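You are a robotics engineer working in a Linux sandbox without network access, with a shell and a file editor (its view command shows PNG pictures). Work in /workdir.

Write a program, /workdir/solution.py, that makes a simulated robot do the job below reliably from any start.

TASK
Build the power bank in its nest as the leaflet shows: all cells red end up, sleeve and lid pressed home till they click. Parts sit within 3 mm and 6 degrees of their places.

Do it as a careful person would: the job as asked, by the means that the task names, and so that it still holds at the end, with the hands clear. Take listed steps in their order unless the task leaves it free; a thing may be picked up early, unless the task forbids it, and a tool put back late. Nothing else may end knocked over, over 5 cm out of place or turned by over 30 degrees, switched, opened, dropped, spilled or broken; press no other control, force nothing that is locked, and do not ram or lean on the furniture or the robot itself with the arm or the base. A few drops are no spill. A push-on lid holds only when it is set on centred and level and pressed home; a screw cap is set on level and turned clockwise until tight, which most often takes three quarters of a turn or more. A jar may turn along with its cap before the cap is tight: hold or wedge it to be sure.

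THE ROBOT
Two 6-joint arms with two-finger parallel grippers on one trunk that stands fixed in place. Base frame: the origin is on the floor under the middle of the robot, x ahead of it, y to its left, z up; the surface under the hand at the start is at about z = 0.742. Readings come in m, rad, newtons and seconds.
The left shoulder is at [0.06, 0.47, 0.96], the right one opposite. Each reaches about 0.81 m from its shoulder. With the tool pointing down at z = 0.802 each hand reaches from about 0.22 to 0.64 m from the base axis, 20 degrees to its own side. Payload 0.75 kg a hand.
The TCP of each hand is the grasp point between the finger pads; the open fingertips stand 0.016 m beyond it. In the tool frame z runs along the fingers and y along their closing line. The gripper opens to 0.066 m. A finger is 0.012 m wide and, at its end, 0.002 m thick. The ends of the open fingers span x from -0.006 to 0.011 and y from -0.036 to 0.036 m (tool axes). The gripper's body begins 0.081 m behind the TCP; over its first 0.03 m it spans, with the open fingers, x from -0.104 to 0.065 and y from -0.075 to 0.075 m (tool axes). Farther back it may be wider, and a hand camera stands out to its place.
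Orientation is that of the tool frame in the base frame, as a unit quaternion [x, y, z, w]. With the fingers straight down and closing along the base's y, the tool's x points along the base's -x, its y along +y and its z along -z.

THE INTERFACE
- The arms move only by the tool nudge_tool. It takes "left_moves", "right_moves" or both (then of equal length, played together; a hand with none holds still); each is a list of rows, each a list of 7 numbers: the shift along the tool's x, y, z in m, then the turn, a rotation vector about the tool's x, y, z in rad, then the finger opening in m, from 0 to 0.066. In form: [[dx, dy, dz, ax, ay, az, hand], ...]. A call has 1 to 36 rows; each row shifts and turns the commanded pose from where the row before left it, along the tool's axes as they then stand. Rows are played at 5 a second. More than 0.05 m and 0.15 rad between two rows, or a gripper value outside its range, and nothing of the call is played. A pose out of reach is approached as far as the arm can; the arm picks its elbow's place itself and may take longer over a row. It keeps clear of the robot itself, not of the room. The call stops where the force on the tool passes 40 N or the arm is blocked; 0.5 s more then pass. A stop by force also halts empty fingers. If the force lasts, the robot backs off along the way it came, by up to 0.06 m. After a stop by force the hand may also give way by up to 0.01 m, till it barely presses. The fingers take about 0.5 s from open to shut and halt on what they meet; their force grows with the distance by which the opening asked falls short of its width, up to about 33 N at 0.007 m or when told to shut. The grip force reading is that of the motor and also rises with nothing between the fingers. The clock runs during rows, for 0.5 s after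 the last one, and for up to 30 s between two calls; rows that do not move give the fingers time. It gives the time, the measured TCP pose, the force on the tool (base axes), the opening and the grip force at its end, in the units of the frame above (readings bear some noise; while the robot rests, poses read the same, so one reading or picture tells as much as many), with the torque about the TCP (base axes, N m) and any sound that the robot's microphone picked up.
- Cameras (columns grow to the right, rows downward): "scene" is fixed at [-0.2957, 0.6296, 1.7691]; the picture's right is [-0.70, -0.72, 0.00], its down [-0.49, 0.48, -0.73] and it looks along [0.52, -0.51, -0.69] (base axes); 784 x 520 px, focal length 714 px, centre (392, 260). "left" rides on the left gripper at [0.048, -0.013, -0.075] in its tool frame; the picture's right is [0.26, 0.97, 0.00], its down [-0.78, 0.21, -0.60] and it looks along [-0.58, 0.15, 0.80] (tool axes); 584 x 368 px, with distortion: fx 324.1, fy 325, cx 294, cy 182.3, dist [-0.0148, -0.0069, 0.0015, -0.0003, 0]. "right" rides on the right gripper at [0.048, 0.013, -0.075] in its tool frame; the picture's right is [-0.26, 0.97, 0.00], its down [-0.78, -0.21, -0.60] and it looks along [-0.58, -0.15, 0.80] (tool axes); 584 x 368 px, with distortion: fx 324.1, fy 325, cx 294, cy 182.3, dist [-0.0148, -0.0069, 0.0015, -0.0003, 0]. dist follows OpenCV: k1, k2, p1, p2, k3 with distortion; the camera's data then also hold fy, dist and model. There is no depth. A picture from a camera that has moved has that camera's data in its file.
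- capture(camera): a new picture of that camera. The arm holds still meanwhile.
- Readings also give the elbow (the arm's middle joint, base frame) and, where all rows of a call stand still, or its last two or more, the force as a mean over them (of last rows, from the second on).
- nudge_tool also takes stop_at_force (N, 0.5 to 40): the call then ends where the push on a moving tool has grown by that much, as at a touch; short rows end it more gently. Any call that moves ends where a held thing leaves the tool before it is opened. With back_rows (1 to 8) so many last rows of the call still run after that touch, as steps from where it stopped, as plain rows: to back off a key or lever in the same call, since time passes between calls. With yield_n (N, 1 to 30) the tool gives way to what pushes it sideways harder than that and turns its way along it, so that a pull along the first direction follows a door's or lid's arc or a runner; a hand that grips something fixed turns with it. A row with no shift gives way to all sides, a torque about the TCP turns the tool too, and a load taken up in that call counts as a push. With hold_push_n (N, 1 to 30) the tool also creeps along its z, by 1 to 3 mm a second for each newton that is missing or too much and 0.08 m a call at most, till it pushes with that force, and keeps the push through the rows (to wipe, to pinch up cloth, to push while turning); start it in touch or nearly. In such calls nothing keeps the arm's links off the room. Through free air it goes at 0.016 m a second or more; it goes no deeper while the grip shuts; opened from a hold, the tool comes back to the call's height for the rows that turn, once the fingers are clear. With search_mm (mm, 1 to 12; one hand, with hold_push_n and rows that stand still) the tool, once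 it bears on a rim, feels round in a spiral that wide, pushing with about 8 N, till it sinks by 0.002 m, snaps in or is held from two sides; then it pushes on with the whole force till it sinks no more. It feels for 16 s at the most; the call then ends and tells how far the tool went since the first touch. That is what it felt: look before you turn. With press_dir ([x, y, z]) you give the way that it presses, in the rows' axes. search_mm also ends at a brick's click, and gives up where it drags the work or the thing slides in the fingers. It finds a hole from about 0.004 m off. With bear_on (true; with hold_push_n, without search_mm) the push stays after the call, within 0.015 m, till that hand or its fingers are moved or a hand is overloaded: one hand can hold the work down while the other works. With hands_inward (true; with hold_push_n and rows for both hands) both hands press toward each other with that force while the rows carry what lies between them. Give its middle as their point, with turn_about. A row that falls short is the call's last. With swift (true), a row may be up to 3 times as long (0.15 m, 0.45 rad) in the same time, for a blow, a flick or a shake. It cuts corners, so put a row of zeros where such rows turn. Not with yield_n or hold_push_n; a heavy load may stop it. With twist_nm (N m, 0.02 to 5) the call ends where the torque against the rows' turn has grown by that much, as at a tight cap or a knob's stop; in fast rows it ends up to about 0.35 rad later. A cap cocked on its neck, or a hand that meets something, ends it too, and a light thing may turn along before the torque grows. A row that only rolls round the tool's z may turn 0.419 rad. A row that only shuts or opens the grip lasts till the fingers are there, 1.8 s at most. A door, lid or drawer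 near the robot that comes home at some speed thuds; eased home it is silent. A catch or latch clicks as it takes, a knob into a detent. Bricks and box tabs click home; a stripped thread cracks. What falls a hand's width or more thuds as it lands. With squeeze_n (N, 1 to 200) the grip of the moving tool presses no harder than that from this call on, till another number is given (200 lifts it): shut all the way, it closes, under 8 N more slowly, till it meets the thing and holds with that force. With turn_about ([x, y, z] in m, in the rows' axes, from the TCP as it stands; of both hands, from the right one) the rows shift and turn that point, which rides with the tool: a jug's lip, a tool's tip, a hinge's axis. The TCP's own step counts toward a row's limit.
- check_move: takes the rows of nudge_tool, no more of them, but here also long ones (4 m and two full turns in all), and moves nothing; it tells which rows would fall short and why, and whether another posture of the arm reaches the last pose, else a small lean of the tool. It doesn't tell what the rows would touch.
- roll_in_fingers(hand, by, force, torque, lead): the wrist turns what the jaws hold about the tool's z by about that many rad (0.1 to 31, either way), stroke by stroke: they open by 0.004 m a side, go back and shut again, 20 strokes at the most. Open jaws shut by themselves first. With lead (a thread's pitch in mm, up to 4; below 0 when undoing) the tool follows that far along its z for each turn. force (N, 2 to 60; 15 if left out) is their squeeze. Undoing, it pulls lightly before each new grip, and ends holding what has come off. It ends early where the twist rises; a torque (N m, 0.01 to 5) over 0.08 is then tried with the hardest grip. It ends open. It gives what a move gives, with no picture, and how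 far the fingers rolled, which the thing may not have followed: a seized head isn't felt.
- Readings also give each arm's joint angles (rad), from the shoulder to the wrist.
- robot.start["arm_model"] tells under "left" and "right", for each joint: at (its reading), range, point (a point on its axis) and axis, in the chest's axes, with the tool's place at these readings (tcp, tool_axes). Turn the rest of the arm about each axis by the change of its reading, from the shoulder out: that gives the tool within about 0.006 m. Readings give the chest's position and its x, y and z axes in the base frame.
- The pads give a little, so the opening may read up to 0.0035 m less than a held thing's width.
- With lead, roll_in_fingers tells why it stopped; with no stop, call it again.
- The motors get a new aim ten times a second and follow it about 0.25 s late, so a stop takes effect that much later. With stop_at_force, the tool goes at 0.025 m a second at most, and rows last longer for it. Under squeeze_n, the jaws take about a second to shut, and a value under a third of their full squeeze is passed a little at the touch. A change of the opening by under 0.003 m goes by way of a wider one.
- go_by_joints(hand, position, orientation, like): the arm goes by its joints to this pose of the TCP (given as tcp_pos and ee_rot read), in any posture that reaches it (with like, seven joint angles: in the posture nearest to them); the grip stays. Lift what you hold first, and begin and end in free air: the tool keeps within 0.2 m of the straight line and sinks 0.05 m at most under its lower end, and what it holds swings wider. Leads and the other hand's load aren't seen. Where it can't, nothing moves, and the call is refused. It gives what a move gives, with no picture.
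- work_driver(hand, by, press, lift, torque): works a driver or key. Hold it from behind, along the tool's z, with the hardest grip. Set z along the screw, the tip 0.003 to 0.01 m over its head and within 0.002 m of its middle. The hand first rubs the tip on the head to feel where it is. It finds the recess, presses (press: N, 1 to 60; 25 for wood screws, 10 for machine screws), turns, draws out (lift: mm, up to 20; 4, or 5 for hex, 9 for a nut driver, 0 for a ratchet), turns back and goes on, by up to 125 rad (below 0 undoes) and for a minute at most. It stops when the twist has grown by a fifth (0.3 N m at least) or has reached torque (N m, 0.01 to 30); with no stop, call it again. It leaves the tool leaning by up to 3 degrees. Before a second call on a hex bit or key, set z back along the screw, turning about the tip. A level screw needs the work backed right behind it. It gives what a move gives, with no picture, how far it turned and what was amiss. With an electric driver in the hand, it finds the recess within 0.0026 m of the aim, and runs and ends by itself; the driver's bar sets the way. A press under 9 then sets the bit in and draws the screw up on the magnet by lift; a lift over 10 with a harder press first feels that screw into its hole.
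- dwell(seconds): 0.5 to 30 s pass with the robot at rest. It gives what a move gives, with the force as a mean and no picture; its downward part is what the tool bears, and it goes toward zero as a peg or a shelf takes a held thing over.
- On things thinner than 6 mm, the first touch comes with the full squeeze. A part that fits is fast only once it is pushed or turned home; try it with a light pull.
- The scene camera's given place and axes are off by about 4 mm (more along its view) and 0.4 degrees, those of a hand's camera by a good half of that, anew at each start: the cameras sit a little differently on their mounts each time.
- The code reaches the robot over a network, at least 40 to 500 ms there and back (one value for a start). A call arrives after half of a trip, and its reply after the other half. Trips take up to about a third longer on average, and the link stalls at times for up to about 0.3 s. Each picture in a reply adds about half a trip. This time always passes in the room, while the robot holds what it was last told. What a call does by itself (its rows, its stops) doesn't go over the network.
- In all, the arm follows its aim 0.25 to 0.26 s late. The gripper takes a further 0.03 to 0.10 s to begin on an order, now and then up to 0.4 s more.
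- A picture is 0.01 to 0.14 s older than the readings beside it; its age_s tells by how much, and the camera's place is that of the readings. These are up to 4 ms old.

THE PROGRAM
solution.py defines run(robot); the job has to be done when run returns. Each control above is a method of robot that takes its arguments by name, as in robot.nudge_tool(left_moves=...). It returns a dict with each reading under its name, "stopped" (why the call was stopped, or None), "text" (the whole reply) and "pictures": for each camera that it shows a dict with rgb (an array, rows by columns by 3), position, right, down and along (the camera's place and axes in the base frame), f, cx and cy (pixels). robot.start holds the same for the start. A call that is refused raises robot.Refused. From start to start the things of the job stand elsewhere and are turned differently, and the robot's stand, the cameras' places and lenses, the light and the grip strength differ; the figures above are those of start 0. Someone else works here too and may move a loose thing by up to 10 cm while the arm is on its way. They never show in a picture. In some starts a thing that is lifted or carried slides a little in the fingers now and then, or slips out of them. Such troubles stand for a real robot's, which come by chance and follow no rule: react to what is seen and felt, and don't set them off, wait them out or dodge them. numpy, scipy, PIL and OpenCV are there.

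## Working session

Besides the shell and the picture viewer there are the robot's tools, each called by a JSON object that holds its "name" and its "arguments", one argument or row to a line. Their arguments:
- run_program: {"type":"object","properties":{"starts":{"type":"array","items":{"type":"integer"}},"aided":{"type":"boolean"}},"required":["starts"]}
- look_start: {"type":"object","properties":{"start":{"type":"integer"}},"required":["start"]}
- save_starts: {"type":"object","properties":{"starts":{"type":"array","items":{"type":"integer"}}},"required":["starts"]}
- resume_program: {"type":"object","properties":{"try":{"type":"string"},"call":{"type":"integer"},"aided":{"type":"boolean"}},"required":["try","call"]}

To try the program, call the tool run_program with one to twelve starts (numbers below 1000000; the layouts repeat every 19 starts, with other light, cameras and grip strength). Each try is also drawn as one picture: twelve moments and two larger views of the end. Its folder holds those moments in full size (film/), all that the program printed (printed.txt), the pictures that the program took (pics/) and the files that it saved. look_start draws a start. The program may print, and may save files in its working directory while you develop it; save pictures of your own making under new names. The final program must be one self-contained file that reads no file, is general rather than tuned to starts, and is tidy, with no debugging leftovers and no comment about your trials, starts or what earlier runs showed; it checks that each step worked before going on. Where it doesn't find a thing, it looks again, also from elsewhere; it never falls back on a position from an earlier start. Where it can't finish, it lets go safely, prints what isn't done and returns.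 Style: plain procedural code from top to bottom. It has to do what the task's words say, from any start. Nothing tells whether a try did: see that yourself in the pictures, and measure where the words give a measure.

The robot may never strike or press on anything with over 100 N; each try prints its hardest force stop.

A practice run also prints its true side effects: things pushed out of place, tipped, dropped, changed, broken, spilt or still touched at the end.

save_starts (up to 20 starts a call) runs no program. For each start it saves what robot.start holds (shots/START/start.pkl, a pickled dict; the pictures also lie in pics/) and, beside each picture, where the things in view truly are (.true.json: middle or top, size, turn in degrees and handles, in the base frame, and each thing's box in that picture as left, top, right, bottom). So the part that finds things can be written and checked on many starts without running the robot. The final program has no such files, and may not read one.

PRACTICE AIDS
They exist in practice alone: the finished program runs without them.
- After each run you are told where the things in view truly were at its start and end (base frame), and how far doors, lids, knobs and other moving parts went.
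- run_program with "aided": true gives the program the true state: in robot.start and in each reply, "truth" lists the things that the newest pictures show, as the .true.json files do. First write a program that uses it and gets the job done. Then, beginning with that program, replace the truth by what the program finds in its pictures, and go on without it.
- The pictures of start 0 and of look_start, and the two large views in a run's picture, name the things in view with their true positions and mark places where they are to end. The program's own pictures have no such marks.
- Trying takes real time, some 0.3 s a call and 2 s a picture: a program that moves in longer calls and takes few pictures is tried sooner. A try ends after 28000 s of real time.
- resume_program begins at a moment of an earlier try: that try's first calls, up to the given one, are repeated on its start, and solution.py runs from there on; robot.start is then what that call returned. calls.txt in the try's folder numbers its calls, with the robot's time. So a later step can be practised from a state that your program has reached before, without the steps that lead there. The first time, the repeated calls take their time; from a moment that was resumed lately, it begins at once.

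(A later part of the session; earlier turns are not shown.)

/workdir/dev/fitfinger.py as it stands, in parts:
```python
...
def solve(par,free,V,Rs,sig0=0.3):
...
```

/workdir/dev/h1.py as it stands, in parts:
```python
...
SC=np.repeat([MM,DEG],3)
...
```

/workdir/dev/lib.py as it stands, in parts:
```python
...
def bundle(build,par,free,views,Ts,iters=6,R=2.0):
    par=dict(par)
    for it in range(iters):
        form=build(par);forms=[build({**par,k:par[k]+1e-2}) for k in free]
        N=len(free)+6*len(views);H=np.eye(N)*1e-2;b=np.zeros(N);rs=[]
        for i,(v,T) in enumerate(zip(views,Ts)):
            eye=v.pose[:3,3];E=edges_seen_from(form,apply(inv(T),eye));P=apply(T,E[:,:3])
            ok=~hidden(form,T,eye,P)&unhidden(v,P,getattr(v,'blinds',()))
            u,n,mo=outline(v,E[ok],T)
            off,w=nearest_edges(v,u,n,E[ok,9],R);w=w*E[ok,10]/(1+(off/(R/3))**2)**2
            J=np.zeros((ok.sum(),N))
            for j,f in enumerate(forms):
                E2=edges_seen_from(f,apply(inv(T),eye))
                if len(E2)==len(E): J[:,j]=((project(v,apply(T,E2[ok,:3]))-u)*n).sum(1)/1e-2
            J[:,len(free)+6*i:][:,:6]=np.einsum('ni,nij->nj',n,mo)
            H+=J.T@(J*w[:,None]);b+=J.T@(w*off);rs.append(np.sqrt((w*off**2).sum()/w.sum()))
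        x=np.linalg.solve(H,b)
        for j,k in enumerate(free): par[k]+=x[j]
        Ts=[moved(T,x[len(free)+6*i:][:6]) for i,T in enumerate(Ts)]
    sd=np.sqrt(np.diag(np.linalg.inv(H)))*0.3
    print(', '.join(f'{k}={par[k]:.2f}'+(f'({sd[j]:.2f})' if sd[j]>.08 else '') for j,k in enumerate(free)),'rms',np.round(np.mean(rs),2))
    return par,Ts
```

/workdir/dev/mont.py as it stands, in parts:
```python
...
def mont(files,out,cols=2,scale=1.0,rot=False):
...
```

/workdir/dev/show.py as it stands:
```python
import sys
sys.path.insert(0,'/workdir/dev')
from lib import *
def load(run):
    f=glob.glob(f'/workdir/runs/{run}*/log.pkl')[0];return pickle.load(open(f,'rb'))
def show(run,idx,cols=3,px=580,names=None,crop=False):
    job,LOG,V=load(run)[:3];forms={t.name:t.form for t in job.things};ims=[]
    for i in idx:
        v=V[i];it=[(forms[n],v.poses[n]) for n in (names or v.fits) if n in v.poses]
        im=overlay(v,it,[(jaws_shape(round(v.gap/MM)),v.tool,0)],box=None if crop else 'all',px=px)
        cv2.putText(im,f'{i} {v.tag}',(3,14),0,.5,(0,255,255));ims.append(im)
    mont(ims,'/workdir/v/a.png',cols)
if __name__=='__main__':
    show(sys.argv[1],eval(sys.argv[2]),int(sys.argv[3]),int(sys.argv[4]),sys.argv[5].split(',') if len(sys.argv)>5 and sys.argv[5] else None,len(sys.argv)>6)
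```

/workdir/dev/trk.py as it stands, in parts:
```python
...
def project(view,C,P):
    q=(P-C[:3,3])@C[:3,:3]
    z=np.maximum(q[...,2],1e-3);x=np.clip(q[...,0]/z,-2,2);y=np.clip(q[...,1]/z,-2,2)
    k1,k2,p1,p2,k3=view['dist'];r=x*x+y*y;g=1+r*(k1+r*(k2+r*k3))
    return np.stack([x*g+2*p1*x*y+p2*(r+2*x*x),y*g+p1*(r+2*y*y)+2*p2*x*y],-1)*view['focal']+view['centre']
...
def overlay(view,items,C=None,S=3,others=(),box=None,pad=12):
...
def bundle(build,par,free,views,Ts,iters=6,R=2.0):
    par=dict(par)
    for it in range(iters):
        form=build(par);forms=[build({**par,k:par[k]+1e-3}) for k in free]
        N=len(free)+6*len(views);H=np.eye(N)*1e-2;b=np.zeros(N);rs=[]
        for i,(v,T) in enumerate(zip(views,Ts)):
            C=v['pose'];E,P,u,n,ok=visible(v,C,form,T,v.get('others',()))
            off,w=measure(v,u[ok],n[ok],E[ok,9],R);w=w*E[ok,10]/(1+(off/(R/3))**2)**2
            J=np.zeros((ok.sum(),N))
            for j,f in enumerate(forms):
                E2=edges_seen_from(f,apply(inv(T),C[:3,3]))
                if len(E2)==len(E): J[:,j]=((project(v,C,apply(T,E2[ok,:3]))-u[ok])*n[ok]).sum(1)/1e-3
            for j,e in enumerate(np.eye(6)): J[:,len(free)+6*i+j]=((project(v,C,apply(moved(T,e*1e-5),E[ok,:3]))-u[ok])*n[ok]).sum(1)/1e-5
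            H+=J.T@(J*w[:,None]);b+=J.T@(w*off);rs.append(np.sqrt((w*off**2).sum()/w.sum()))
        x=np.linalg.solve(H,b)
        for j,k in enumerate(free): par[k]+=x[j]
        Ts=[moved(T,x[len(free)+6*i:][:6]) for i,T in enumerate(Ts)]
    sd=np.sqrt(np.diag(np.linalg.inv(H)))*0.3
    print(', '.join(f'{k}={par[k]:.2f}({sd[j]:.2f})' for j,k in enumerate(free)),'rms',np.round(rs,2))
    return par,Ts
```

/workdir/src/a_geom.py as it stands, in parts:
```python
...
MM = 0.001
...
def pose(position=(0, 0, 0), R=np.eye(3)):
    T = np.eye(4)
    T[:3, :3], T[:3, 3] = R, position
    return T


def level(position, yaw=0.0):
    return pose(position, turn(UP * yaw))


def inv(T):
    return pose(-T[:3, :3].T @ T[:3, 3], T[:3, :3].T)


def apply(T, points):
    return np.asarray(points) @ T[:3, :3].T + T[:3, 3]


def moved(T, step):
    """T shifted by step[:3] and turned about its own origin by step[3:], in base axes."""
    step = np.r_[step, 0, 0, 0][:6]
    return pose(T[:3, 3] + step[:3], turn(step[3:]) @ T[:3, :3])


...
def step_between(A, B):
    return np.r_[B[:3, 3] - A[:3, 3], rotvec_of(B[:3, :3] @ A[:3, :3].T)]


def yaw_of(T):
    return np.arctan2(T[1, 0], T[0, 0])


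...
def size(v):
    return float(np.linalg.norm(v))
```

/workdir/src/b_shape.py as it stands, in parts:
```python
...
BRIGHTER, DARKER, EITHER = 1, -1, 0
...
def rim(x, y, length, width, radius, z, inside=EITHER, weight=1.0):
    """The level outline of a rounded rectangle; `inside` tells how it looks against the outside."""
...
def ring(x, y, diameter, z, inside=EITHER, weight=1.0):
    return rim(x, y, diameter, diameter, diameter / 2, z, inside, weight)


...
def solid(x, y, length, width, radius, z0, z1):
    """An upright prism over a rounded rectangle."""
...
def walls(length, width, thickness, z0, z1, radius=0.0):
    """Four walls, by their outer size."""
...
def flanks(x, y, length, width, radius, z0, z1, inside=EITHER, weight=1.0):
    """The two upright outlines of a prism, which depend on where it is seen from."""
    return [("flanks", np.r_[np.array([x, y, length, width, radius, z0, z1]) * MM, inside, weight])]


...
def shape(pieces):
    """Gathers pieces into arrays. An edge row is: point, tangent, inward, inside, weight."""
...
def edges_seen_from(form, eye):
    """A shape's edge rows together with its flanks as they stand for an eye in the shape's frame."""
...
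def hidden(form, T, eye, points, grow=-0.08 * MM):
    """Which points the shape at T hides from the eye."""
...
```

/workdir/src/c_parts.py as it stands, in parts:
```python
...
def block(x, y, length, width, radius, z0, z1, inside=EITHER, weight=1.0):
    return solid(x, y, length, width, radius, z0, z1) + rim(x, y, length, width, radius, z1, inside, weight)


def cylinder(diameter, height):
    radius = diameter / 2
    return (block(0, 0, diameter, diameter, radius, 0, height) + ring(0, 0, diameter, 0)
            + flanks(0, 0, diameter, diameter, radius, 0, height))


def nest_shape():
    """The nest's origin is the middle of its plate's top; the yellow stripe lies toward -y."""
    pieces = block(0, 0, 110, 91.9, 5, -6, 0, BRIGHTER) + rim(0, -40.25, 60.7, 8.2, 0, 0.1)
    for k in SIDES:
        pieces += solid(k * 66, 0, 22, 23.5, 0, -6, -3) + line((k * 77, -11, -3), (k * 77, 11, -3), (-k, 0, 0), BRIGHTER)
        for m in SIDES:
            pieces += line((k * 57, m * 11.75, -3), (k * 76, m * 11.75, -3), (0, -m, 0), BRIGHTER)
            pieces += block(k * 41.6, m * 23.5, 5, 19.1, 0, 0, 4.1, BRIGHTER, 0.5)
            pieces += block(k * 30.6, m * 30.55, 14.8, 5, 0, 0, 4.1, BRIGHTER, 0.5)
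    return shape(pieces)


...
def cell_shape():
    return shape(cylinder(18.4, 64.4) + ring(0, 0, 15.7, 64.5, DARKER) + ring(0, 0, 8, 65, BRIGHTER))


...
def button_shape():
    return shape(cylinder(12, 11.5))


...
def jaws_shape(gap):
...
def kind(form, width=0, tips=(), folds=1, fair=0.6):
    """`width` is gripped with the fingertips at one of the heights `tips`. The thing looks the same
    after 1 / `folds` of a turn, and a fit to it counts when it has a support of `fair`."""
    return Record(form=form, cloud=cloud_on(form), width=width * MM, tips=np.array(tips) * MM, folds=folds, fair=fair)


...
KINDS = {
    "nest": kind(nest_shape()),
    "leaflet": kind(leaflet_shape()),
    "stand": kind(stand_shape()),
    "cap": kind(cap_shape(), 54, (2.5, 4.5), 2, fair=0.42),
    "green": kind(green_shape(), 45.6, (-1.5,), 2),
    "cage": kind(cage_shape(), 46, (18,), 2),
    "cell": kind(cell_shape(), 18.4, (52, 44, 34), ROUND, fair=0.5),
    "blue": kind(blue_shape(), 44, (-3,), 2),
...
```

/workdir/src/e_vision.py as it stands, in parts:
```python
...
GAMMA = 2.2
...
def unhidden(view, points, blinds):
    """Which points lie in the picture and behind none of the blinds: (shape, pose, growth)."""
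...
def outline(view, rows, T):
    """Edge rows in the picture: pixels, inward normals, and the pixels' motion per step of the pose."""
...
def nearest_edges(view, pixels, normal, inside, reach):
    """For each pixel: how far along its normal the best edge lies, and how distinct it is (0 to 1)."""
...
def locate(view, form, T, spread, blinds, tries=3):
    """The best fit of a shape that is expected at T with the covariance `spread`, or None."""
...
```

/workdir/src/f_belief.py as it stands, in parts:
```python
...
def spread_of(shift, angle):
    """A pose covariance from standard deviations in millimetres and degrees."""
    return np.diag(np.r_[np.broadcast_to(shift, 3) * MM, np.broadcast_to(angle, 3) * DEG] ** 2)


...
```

View /workdir/v/a.png

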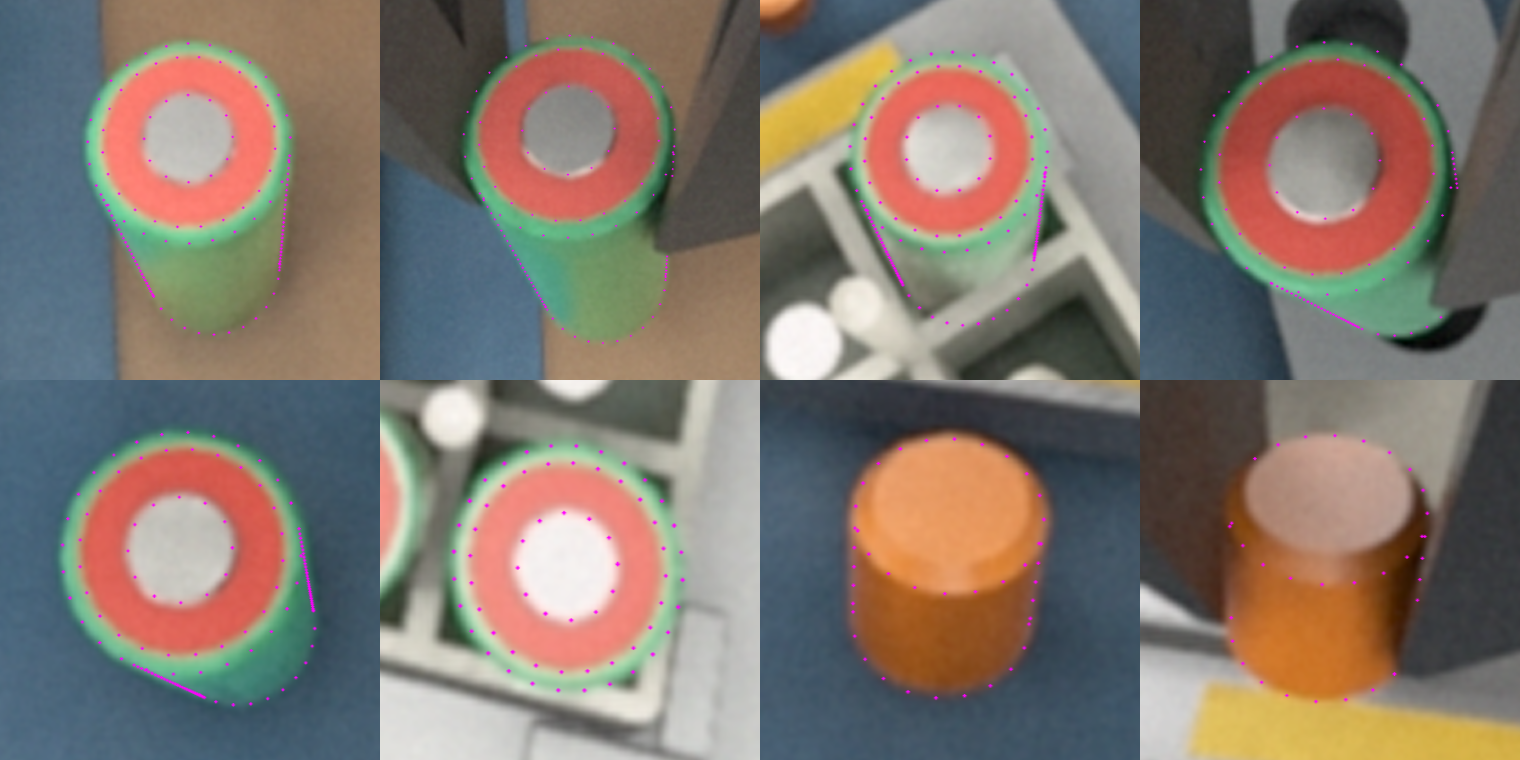

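```bash
cd /workdir; for k in 0 1 2 4 5; do awk "/== cell$k/,/placed/" runs/017_start0/printed.txt | tac | awk '/  at /{f=1;next} f&&/look/{exit} f' | tac | awk '{printf "(%s %s %s p%s) ", $1,$2,$3,$5}'; echo; done
cat > dev/refit2.py <<'E'
import sys
sys.path.insert(0,'/workdir/dev')
from show import *
job,LOG,V=load('017');forms={t.name:t.form for t in job.things}
def bundle2(build,par,free,items,iters=8,R=2.0):
    par=dict(par);Ts=[T for v,T,_ in items]
    for it in range(iters):
        form=build(par);forms_=[build({**par,k:par[k]+1e-2}) for k in free]
        N=len(free)+6*len(items);H=np.eye(N)*1e-2;b=np.zeros(N);rs=[]
        for i,((v,T0,bl),T) in enumerate(zip(items,Ts)):
            eye=v.pose[:3,3];E=edges_seen_from(form,apply(inv(T),eye));P=apply(T,E[:,:3])
            ok=~hidden(form,T,eye,P)&unhidden(v,P,bl)
            u,n,mo=outline(v,E[ok],T)
            off,w=nearest_edges(v,u,n,E[ok,9],R);w=w*E[ok,10]/(1+(off/(R/3))**2)**2
            J=np.zeros((ok.sum(),N))
            for j,f in enumerate(forms_):
                E2=edges_seen_from(f,apply(inv(T),eye))
                if len(E2)==len(E): J[:,j]=((project(v,apply(T,E2[ok,:3]))-u)*n).sum(1)/1e-2
            J[:,len(free)+6*i:][:,:6]=np.einsum('ni,nij->nj',n,mo)
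            H+=J.T@(J*w[:,None]);b+=J.T@(w*off);rs.append(np.sqrt((w*off**2).sum()/w.sum()))
            s=slice(len(free)+6*i,len(free)+6*i+6);Hp=np.linalg.inv(spread_of((3,3,.1),(.15,.15,.01)))*.1;H[s,s]+=Hp;b[s]+=Hp@step_between(T,T0)
        x=np.linalg.solve(H,b)
        for j,k in enumerate(free): par[k]+=x[j]
        Ts=[moved(T,x[len(free)+6*i:][:6]) for i,T in enumerate(Ts)]
    sd=np.sqrt(np.diag(np.linalg.inv(H)))*0.3
    print(', '.join(f'{k}={par[k]:.2f}({sd[j]:.2f})' for j,k in enumerate(free)),'rms',np.round(np.mean(rs),2))
    return par,Ts
def prep(i,n,z):
    v=V[i];v.light=cv2.GaussianBlur((((np.arange(256)+.5)/256)**GAMMA).astype('f4')[v.rgb],(0,0),.6);T=v.poses[n]
    top=apply(T,[0,0,.064 if 'cell' in n else .011]);ray=top-v.pose[:3,3];h=.064 if 'cell' in n else .011
    p=v.pose[:3,3]+ray*(z+h-v.pose[2,3])/ray[2]
    return v,level([p[0],p[1],z]),[(jaws_shape(round(v.gap/MM)),v.tool,MM)]+[(forms[m],Q,.3*MM) for m,Q in v.poses.items() if m!=n]
def cellb(p): return shape(solid(0,0,p['D'],p['D'],p['D']/2,0,p['h'])+ring(0,0,p['D'],p['h'])+ring(0,0,p['D'],p['z0'])+flanks(0,0,p['D'],p['D'],p['D']/2,0,62)+ring(0,0,p['d'],p['zr'],DARKER*0)+ring(0,0,p['e'],p['ze'],BRIGHTER))
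def butb(p): return shape(solid(0,0,p['D'],p['D'],p['D']/2,0,p['h'])+ring(0,0,p['D'],p['h'])+ring(0,0,p['D'],p['z0'])+flanks(0,0,p['D'],p['D'],p['D']/2,0,9.5)+ring(0,0,p['d'],p['zt']))
if __name__=='__main__':
    it=[prep(i,n,z) for i,n,z in [(27,'cell0',.740),(28,'cell0',.740),(34,'cell1',.747),(35,'cell1',.747),(41,'cell2',.747),(42,'cell2',.747),(48,'cell3',.747),(49,'cell3',.747),(55,'cell4',.742),(56,'cell4',.742),(62,'cell5',.742),(63,'cell5',.742)]]
    zc=lambda i:V[i].poses['nest'][2,3]+.0105
    it2=[prep(i,n,zc(i)) for i,n in [(33,'cell0'),(40,'cell0'),(40,'cell1'),(47,'cell2'),(54,'cell1'),(54,'cell2'),(61,'cell1'),(61,'cell3'),(61,'cell4')]]
    P=dict(D=18.3,h=63.3,z0=0,d=15,zr=64.2,e=7.8,ze=65)
    for s in (it,it2,it+it2): p,Ts=bundle2(cellb,P,['D','h','d','zr','e','ze'],s)
    ims=[overlay(v,[(cellb(p),T)],bl,S=5,px=300) for (v,_,bl),T in list(zip(it+it2,Ts))[::3]]
    it=[prep(i,'button',.742) for i in (83,84)]
    p,Ts=bundle2(butb,dict(D=12,h=10.2,z0=0,d=9.6,zt=11.5),['D','h','d','zt'],it)
    ims+=[overlay(v,[(butb(p),T)],bl,S=8,px=300,pad=6) for (v,_,bl),T in zip(it,Ts)]
    mont(ims,'/workdir/v/a.png',5)
E
python dev/refit2.py
```

```text
(-0.7 -0.2 -41.3 p0.0) (0.4 0.2 -38.2 p-0.0) (0.6 0.3 -34.7 p-0.9) (0.5 0.3 -32.8 p-0.3) (1.0 0.4 -28.6 p-0.2) (0.7 1.2 -24.7 p0.1) (0.3 1.2 -20.7 p-0.0) (0.0 0.2 -17.3 p0.6) (0.2 -0.3 -13.4 p0.2) (0.2 -0.0 -10.8 p0.1) (0.5 -0.3 -8.7 p-0.7) 
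(-1.0 -0.3 -40.4 p0.0) (0.2 -0.2 -37.9 p0.2) (0.4 -0.1 -35.3 p0.1) (0.3 0.8 -34.0 p1.3) (0.8 0.6 -30.8 p0.7) (0.5 1.0 -28.1 p1.3) (0.1 0.7 -25.5 p1.4) (0.7 0.0 -22.2 p0.7) (0.8 -0.1 -18.2 p-0.0) (-0.0 0.5 -15.7 p1.5) (0.1 0.4 -13.0 p1.4) (0.3 0.2 -10.6 p1.5) (0.4 0.1 -9.2 p1.2) 
(-0.2 -2.1 -40.8 p0.0) (0.1 -1.1 -38.3 p0.4) (-0.2 -0.7 -35.9 p0.5) (-1.2 0.2 -34.5 p1.6) (0.1 1.9 -32.8 p2.3) (1.8 -0.4 -27.9 p-0.9) (0.5 0.2 -25.9 p2.0) (0.5 -0.1 -23.0 p1.1) (0.3 0.2 -20.8 p1.4) (-0.1 -0.0 -18.5 p1.6) 
(-0.4 -0.6 -39.6 p0.0) (0.4 -0.1 -38.8 p1.7) (0.3 -0.1 -36.3 p1.5) (-0.2 0.3 -33.9 p1.6) (0.2 1.6 -32.7 p2.8) (1.6 0.5 -30.3 p1.6) (1.3 0.9 -28.3 p2.0) (0.7 0.6 -26.3 p2.0) 
(2.0 -1.3 -38.8 p0.0) (1.8 0.3 -36.6 p0.3) (0.5 0.6 -34.7 p0.9) (-0.8 1.9 -34.0 p2.8) (-1.0 1.9 -32.8 p2.8) (0.1 1.3 -30.4 p1.6) (0.2 0.5 -28.3 p1.9) (0.4 0.3 -26.7 p2.4) (0.3 0.3 -26.0 p3.3) (0.3 0.1 -25.6 p3.6) (0.3 0.2 -25.2 p3.6) (0.0 -0.1 -24.5 p3.3) 
D=17.86(0.07), h=66.58(0.41), d=15.27(0.06), zr=67.48(0.40), e=7.79(0.04), ze=67.99(0.40) rms 0.21
D=16.92(0.17), h=73.20(1.41), d=14.66(3.00), zr=73.06(3.00), e=7.54(0.08), ze=72.96(1.41) rms 0.33
D=17.61(0.05), h=67.97(0.34), d=15.09(0.04), zr=68.82(0.33), e=7.73(0.03), ze=69.25(0.33) rms 0.25
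D=12.02(0.05), h=10.34(0.10), d=9.87(0.07), zt=11.89(0.11) rms 0.22
```

View /workdir/v/a.png

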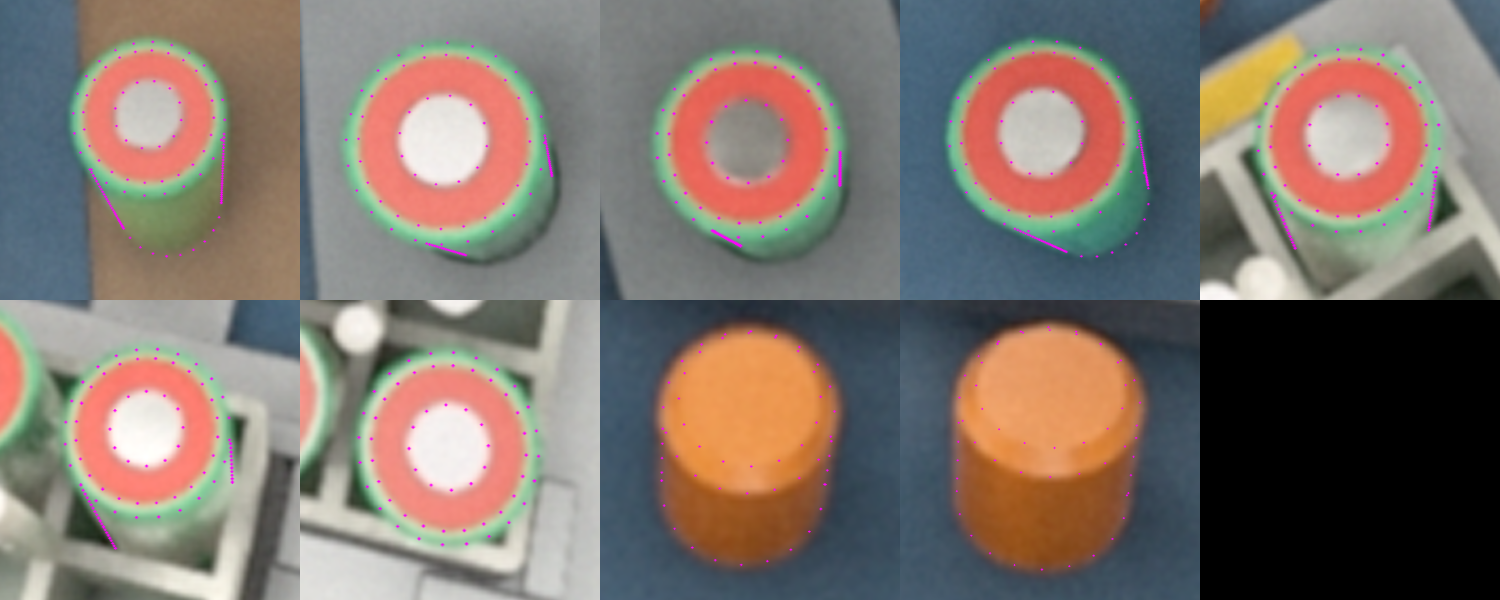

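```bash
cd /workdir; python - <<'E'
import sys
sys.path.insert(0,'/workdir/dev')
from refit2 import *
it=[prep(i,n,z) for i,n,z in [(27,'cell0',.740),(28,'cell0',.740),(55,'cell4',.742),(56,'cell4',.742),(62,'cell5',.742),(63,'cell5',.742)]]
it1=[prep(i,n,.747) for i,n in [(34,'cell1'),(35,'cell1'),(41,'cell2'),(42,'cell2'),(48,'cell3'),(49,'cell3')]]
zc=lambda i:V[i].poses['nest'][2,3]+.0105
print([round(V[i].poses['nest'][2,3],4) for i in (5,12,33,61,89)])
it2=[prep(i,n,zc(i)) for i,n in [(33,'cell0'),(40,'cell0'),(40,'cell1'),(47,'cell2'),(54,'cell1'),(54,'cell2'),(61,'cell1'),(61,'cell3'),(61,'cell4')]]
P=dict(D=18.3,h=63.6,z0=0,d=15.6,zr=64.5,e=8,ze=65)
for s in (it,it1,it2): p,Ts=bundle2(cellb,P,['D','d','e'],s);print(np.array([step_between(T0,T)[:3]*1e3 for (_,T0,_),T in zip(s,Ts)]).mean(0))
E
```

```text
[np.float64(0.7477), np.float64(0.7478), np.float64(0.7478), np.float64(0.7479), np.float64(0.7482)]
D=18.33(3.00), d=15.64(0.02), e=8.05(0.04) rms 0.24
[ 0.02 -0.    0.02]
D=18.29(0.03), d=15.70(0.02), e=7.96(0.04) rms 0.21
[0.05 0.03 0.  ]
D=17.78(0.03), d=15.55(0.02), e=7.95(0.03) rms 0.28
[0.09 0.14 0.  ]
```

```bash
cd /workdir; python - <<'E'
s=open('src/c_parts.py').read()
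old=s[s.index("def cylinder("):s.index("def nest_shape")]
s=s.replace(old,'''def cylinder(diameter, height, weight=1.0):
    radius = diameter / 2
    return (block(0, 0, diameter, diameter, radius, 0, height, EITHER, weight) + ring(0, 0, diameter, 0)
            + flanks(0, 0, diameter, diameter, radius, 0, height))


''')
s=s.replace("shape(cylinder(18.4, 64.4) + ring(0, 0, 15.7, 64.5, DARKER) + ring(0, 0, 8, 65, BRIGHTER))","shape(cylinder(18.3, 63.6, 0.5) + block(0, 0, 15.65, 15.65, 7.825, 63.6, 64.5, EITHER, 2)\n                 + ring(0, 0, 8, 65))")
s=s.replace("shape(cylinder(12, 11.5))","shape(cylinder(12, 10) + block(0, 0, 9.9, 9.9, 4.95, 10, 11.5))")
s=s.replace('kind(cell_shape(), 18.4','kind(cell_shape(), 18.3')
open('src/c_parts.py','w').write(s)
E
cat > dev/bench.py <<'E'
import sys
sys.path.insert(0,'/workdir/dev')
from show import *
def revive(v):
    v.light=cv2.GaussianBlur((((np.arange(256)+.5)/256)**GAMMA).astype('f4')[v.rgb],(0,0),.6);v.evidence={};return v
def bench(V,kinds,items,form,S,n=8,seed=0):
    rng=np.random.default_rng(seed);out=[]
    for i,name,T in items:
        v=revive(V[i]);bl=[(jaws_shape(round(v.gap/MM)),v.tool,MM)]+[(KINDS[kinds[m]].form,Q,.3*MM) for m,Q in v.poses.items() if m!=name]
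        E=[]
        for k in range(n):
            T0=moved(T,np.sqrt(np.diag(S))*rng.normal(size=6));f=locate(v,form,T0,2*S,bl)
            e=step_between(T,f.pose)/SC;E.append(np.r_[size(e[:2]),abs(e[2]),size(e[3:]),f.support])
        E=np.array(E);out.append(f'{i}: {E[:,0].max():.1f} {E[:,1].max():.1f} {E[:,2].max():.1f} s{E[:,3].min():.2f}-{E[:,3].max():.2f}')
    print(' | '.join(out))
if __name__=='__main__':
    job,LOG,V=load('017');kinds={t.name:t.kind for t in job.things}
    items=[(i,'cap',V[i].poses['cap']) for i in (6,7,8,9)]+[(i,'cap',V[i].poses['nest']) for i in (12,19)]
    def capf(a,b,c,d,p):
        return shape(block(0,0,76,54,3.5,0,7.9)+rim(0,0,76,54,3.5,0,EITHER,a)+rim(0,0,72,50,2.2,13.7,p,b)+(rim(0,0,69.6,47.4,0,13.7,DARKER,c) if c else [])+(rim(0,0,69.6,47.4,0,8.05,BRIGHTER,d) if d else [])+walls(72,50,1.2,7.9,13.7,1))
    for par in ((.3,1,1,.5,BRIGHTER),(.3,1,1,.5,EITHER),(1,1,.4,.3,EITHER),(1,1,0,0,EITHER),(1,1,.4,0,EITHER)):
        print(par);bench(V,kinds,items,capf(*par),spread_of((2,2,1),(1,1,2)))
E
python dev/bench.py
```

```text
(0.3, 1, 1, 0.5, 1)
6: 0.1 0.2 0.6 s0.70-0.70 | 7: 0.1 0.1 0.3 s0.73-0.75 | 8: 1.5 0.8 2.8 s0.46-0.54 | 9: 1.6 0.6 1.6 s0.48-0.61 | 12: 3.7 1.2 2.5 s0.50-0.58 | 19: 6.4 1.4 3.2 s0.51-0.54
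(0.3, 1, 1, 0.5, 0)
6: 1.3 3.4 1.3 s0.59-0.72 | 7: 1.4 0.4 1.7 s0.68-0.80 | 8: 0.9 1.3 3.5 s0.55-0.67 | 9: 0.9 0.5 1.6 s0.61-0.75 | 12: 0.6 0.3 1.5 s0.68-0.69 | 19: 0.3 1.3 3.4 s0.57-0.60
(1, 1, 0.4, 0.3, 0)
6: 2.2 3.9 1.2 s0.64-0.69 | 7: 1.4 3.0 3.8 s0.63-0.82 | 8: 1.8 2.8 3.7 s0.50-0.70 | 9: 1.5 1.9 2.0 s0.53-0.76 | 12: 1.8 4.0 1.9 s0.65-0.74 | 19: 2.5 4.5 5.4 s0.58-0.71
(1, 1, 0, 0, 0)
6: 1.2 3.0 4.2 s0.75-0.89 | 7: 2.9 3.3 1.1 s0.75-0.89 | 8: 2.7 3.7 3.2 s0.52-0.74 | 9: 5.1 2.6 4.9 s0.60-0.83 | 12: 3.2 4.7 3.3 s0.72-0.89 | 19: 4.3 7.0 3.8 s0.75-0.86
(1, 1, 0.4, 0, 0)
6: 1.4 3.4 4.0 s0.64-0.76 | 7: 2.6 3.2 2.3 s0.65-0.80 | 8: 3.1 2.7 3.1 s0.56-0.73 | 9: 1.7 1.8 2.0 s0.57-0.81 | 12: 0.6 0.5 1.7 s0.78-0.79 | 19: 2.8 4.6 4.7 s0.70-0.75
```

```bash
cd /workdir; python - <<'E'
import sys
sys.path.insert(0,'/workdir/dev')
from show import *
job,LOG,V=load('017');f=KINDS['cap'].form;ims=[]
for i,n in ((6,'cap'),(7,'cap'),(8,'cap'),(9,'cap'),(12,'nest'),(19,'nest')):
    v=V[i];ims.append(overlay(v,[(f,v.poses[n])],[(jaws_shape(round(v.gap/MM)),v.tool,0)],S=3,px=500,gamma=.6))
mont(ims,'v/a.png',3)
E
```

```text
(no output)
```

View /workdir/v/a.png

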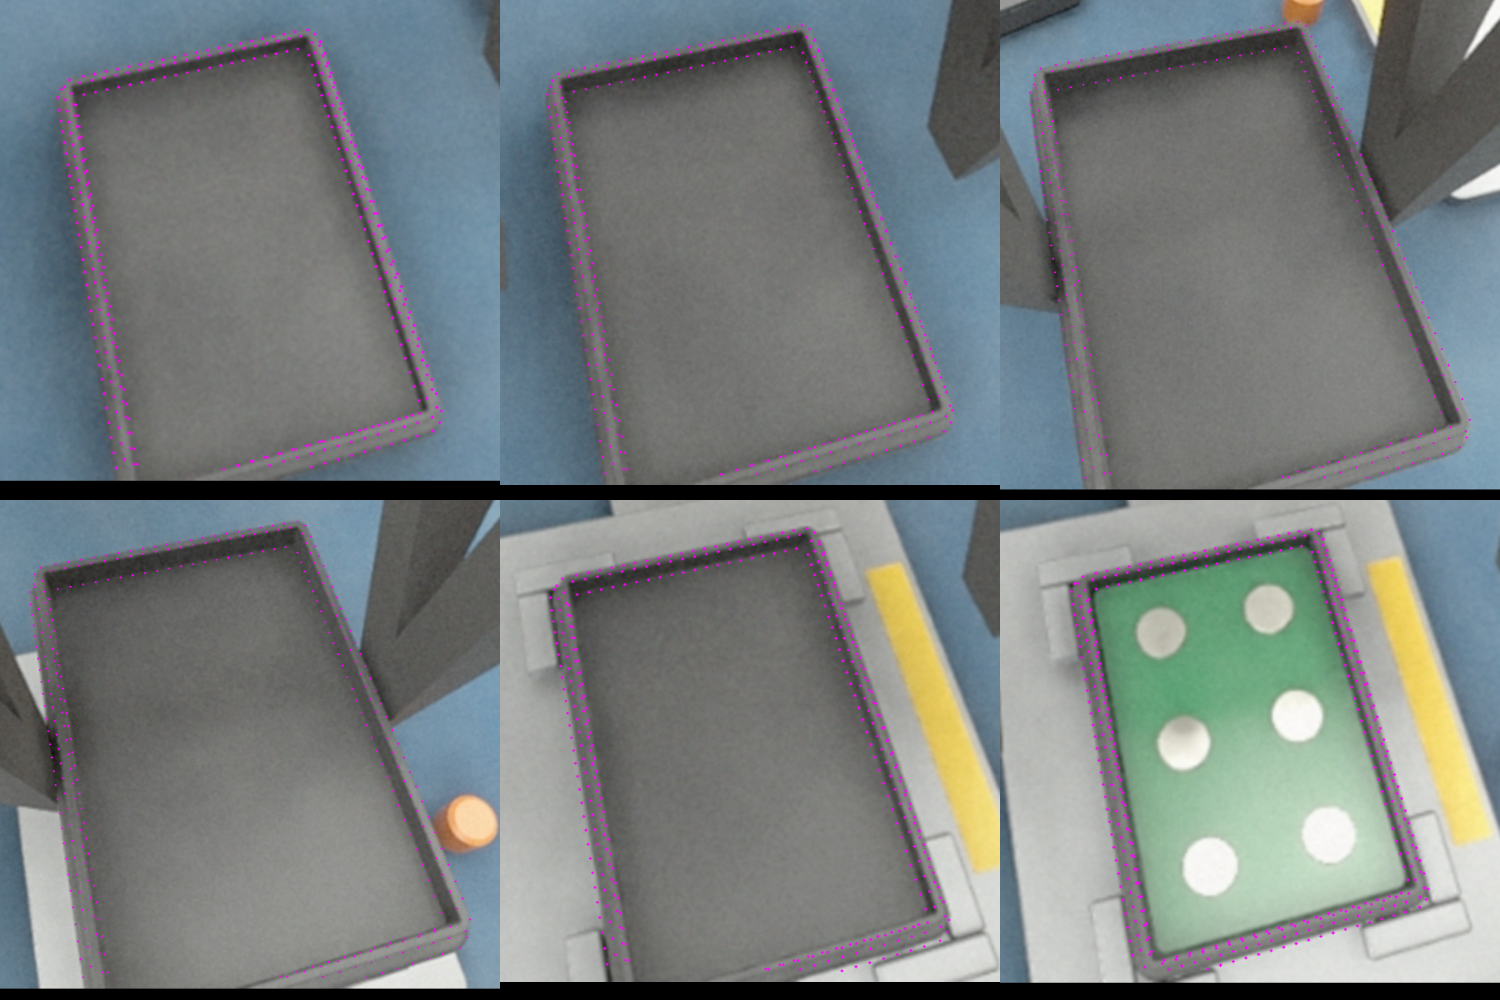

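```bash
cd /workdir; cat > dev/refit3.py <<'E'
import sys
sys.path.insert(0,'/workdir/dev')
from refit2 import *
from bench import revive
def blinds(v,skip): return [(jaws_shape(round(v.gap/MM)),v.tool,MM)]+[(forms[m],Q,.3*MM) for m,Q in v.poses.items() if m not in skip]
def nestfit(i):
    v=revive(V[i]);f=locate(v,KINDS['nest'].form,v.poses['nest'],spread_of(1.5,.3),blinds(v,['nest']));return f.pose
N={i:nestfit(i) for i in (12,19,83,84,85)}
def capb(p): return shape(block(0,0,p['L'],p['W'],3.5,0,p['h'])+rim(0,0,p['L'],p['W'],3.5,p['z0'],EITHER,.5)+rim(0,0,p['l'],p['w'],2.2,p['H'])+rim(0,0,p['li'],p['wi'],0,p['H'],DARKER)+rim(0,0,p['li'],p['wi'],0,p['f'],BRIGHTER,.5)+walls(p['l'],p['w'],1.2,p['h'],p['H'],1))
it=[(revive(V[i]),level([*V[i].poses['cap'][:2,3],.742],yaw_of(V[i].poses['cap'])),blinds(V[i],['cap'])) for i in (6,7)]+[(V[i],N[i],blinds(V[i],['cap'])) for i in N]
p,Ts=bundle2(capb,dict(L=76,W=54,h=7,z0=0,l=72,w=50,H=13,li=69.6,wi=47.4,f=7),['L','W','h','l','w','H','li','wi','f'],it,R=2.5)
print(np.array([step_between(T0,T)/SC for (_,T0,_),T in zip(it,Ts)]))
ims=[overlay(v,[(capb(p),T)],bl,S=4,px=500,gamma=.55) for (v,_,bl),T in list(zip(it,Ts))[1:]]
mont(ims,'/workdir/v/a.png',3)
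E
python dev/refit3.py
```

```text
L=76.40(0.06), W=54.43(0.04), h=6.98(0.06), l=71.08(0.05), w=49.70(3.00), H=14.08(0.06), li=69.17(0.05), wi=46.81(0.03), f=6.56(3.00) rms 0.26
[[-0.21 -0.46 -0.21 -0.07  0.15 -0.  ]
 [-0.28 -0.51 -0.46 -0.04  0.03 -0.  ]
 [-0.55 -0.48  0.12 -0.12  0.05  0.  ]
 [-0.02 -0.25  0.36 -0.33  0.05 -0.  ]
 [ 0.61  0.72  0.05 -0.03  0.2   0.  ]
 [ 0.48  0.59 -0.02  0.16 -0.05 -0.  ]
 [ 0.73  0.    0.    0.    0.   -0.  ]]
```

View /workdir/v/a.png

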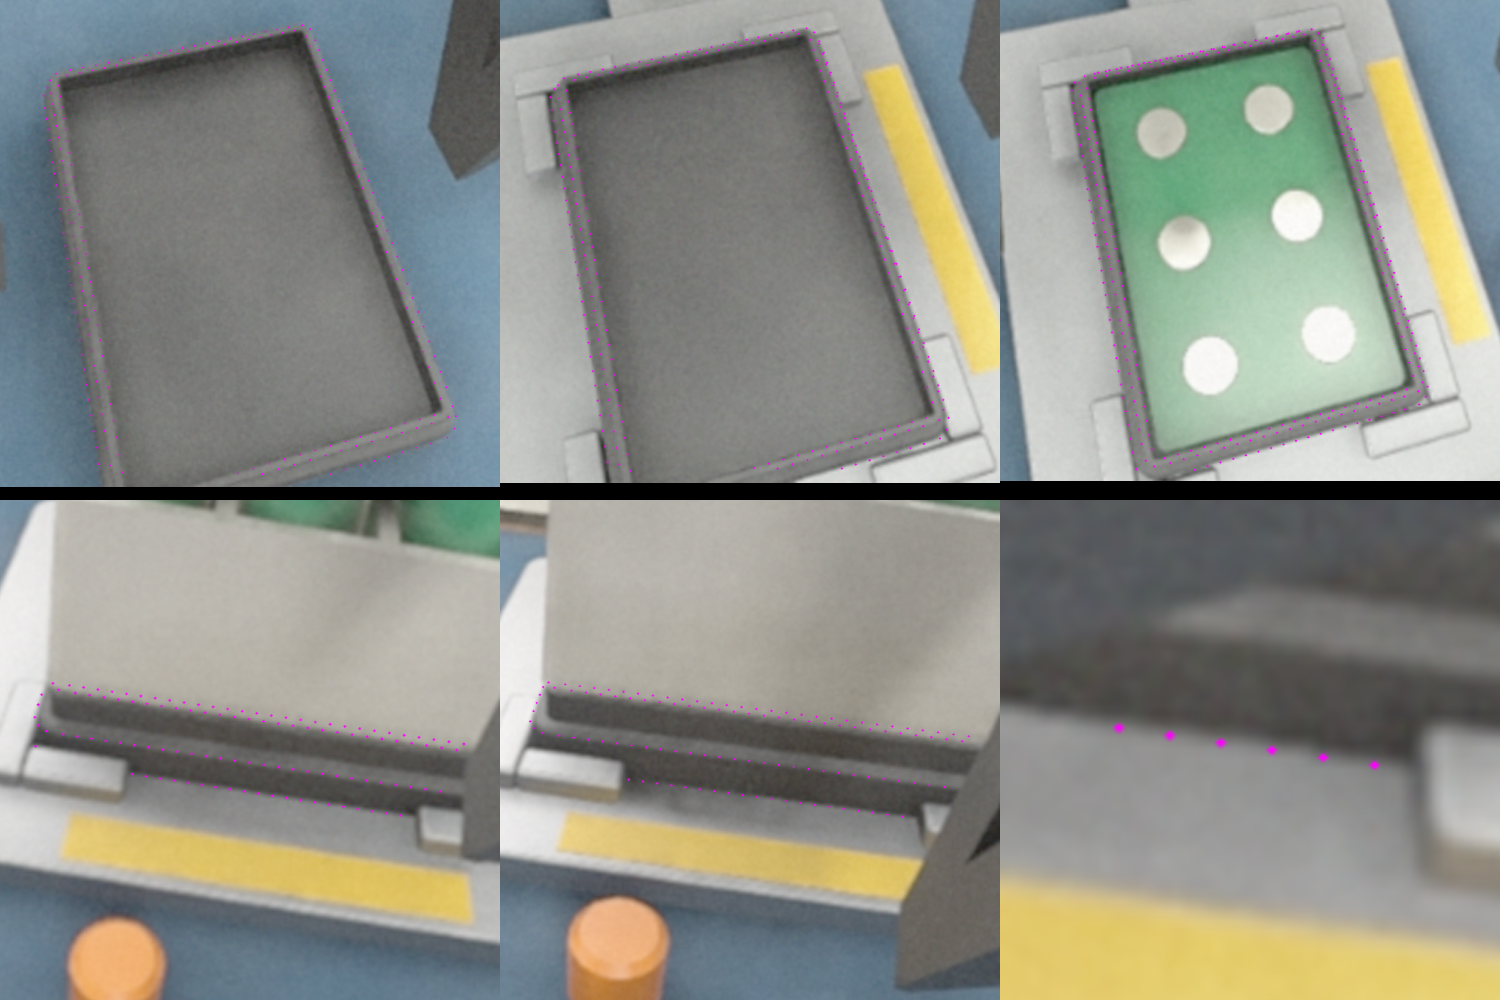

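```bash
cd /workdir; ls runs/010*/ | head; ls runs/017*/; cat > dev/refit4.py <<'E'
import sys
sys.path.insert(0,'/workdir/dev')
from refit2 import *
from bench import revive
def blinds(v,skip): return [(jaws_shape(round(v.gap/MM)),v.tool,MM)]+[(forms[m],Q,.3*MM) for m,Q in v.poses.items() if m not in skip]
for i in (26,33,40,47,54,61,75,82,83,84,85,88):
    v=revive(V[i]);f=locate(v,KINDS['nest'].form,v.poses['nest'],spread_of(1.5,.3),blinds(v,['nest']))
    s=f'{i} nest {f.support:.2f} {step_between(v.poses["nest"],f.pose)/SC}'
    for n in ('cage','green','blue','red'):
        if size(v.poses[n][:2,3]-f.pose[:2,3])<.01:
            g=locate(v,KINDS[n].form,v.poses[n],spread_of(2,2),blinds(v,[n,'cap']))
            if g and g.support>.6 and g.shown>.25: s+=f'\n     {n} {g.support:.2f}/{g.shown:.1f} {step_between(f.pose,g.pose)[:5]/SC[:5]}'
    print(s)
def capb(p): return shape(block(0,0,p['L'],p['W'],3.5,0,p['h'])+rim(0,0,p['L'],p['W'],3.5,p['z0'],EITHER,.5)+rim(0,0,p['l'],p['w'],2.2,p['H'])+rim(0,0,p['li'],p['wi'],0,p['H'],DARKER)+rim(0,0,p['li'],p['wi'],0,p['f'],BRIGHTER,.5)+walls(p['l'],p['w'],1.2,p['h'],p['H'],1))
def nestfit(i):
    v=revive(V[i]);f=locate(v,KINDS['nest'].form,v.poses['nest'],spread_of(1.5,.3),blinds(v,['nest']));return f.pose
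N={i:nestfit(i) for i in (12,19,83,84)}
it=[(revive(V[i]),level([*V[i].poses['cap'][:2,3],.742],yaw_of(V[i].poses['cap'])),blinds(V[i],['cap'])) for i in (6,7)]+[(V[i],N[i],blinds(V[i],['cap'])) for i in N]
p,Ts=bundle2(capb,dict(L=76,W=54,h=7,z0=0,l=72.2,w=50.2,H=13,li=69.6,wi=47.6,f=7),['l','w','li','wi','f'],it,R=1.5)
print(np.array([step_between(T0,T)/SC for (_,T0,_),T in zip(it,Ts)]))
ims=[overlay(v,[(capb(p),T)],bl,S=4,px=500,gamma=.55) for (v,_,bl),T in list(zip(it,Ts))]
mont(ims,'/workdir/v/a.png',3)
E
python dev/refit4.py
```

```text
calls.txt
film
film.png
log.pkl
pics
printed.txt
solution.py
calls.txt
film
film.png
log.pkl
pics
printed.txt
solution.py
26 nest 0.84 [-0.04 -0.05 -0.39  0.12 -0.03 -0.04]
     cage 0.96/0.9 [ 0.03  3.26 12.64  3.37  0.13]
     green 0.93/0.4 [-0.31  0.55  8.84 -0.13 -0.17]
33 nest 0.81 [-0.18  0.07 -0.05  0.03 -0.08 -0.12]
     cage 0.92/0.7 [ 0.57  2.85 13.01  3.03  0.02]
     green 0.89/0.3 [-0.01  0.31  8.96 -1.18 -0.06]
40 nest 0.81 [-0.03 -0.12 -0.13  0.01 -0.08 -0.05]
     cage 0.87/0.9 [ 0.43  3.19 13.27  3.29  0.27]
47 nest 0.83 [-0.06 -0.18  0.12 -0.01 -0.04 -0.07]
     cage 0.78/0.5 [ 0.59  3.28 13.25  3.38  0.1 ]
54 nest 0.82 [ 0.29 -0.16  0.    0.    0.03  0.  ]
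     cage 0.85/0.8 [-0.12  3.27 12.95  3.31  0.27]
61 nest 0.84 [ 0.12 -0.03  0.02  0.1   0.06 -0.04]
     cage 0.78/0.7 [ 0.12  3.17 13.    3.11  0.39]
75 nest 0.96 [0.01 0.22 0.27 0.36 0.12 0.01]
     blue 0.82/1.0 [ 0.35 -0.78 77.95  0.45 -0.1 ]
82 nest 0.96 [ 0.06  0.39  0.23  0.3   0.09 -0.04]
     red 0.90/0.9 [-0.97 -0.86 84.26  0.49  0.29]
83 nest 0.77 [-0.14 -0.99  0.48 -0.27  0.19  0.07]
     cage 0.66/0.5 [ 0.01  3.45 13.16  2.34 -0.85]
     red 0.76/0.9 [-1.03  0.61 83.83 -0.    0.03]
84 nest 0.77 [-0.   -1.03  0.99 -0.52  0.17  0.14]
     cage 0.75/0.4 [-0.41  3.46 12.76  2.68 -0.52]
85 nest 0.72 [-0.44 -1.03  0.83 -0.17 -0.12  0.08]
88 nest 0.94 [ 0.06 -0.15  0.03  0.31  0.08  0.03]
     cage 0.73/0.3 [-0.04  3.32 13.18  2.18 -0.12]
     red 0.90/0.5 [-1.05  0.01 84.42  0.51 -0.16]
l=72.40(0.07), w=50.09(0.05), li=69.28(0.06), wi=47.60(3.00), f=6.86(3.00) rms 0.23
[[ 0.05 -0.34 -0.01  0.07  0.09  0.  ]
 [-0.02  0.05 -0.39 -0.26  0.02  0.  ]
 [-0.45 -0.39  0.09 -0.05 -0.   -0.  ]
 [-0.21 -0.08  0.12  0.    0.04 -0.  ]
 [ 0.4   0.95 -0.   -0.08 -0.01  0.  ]
 [ 0.2   0.79  0.    0.06  0.01 -0.  ]]
```

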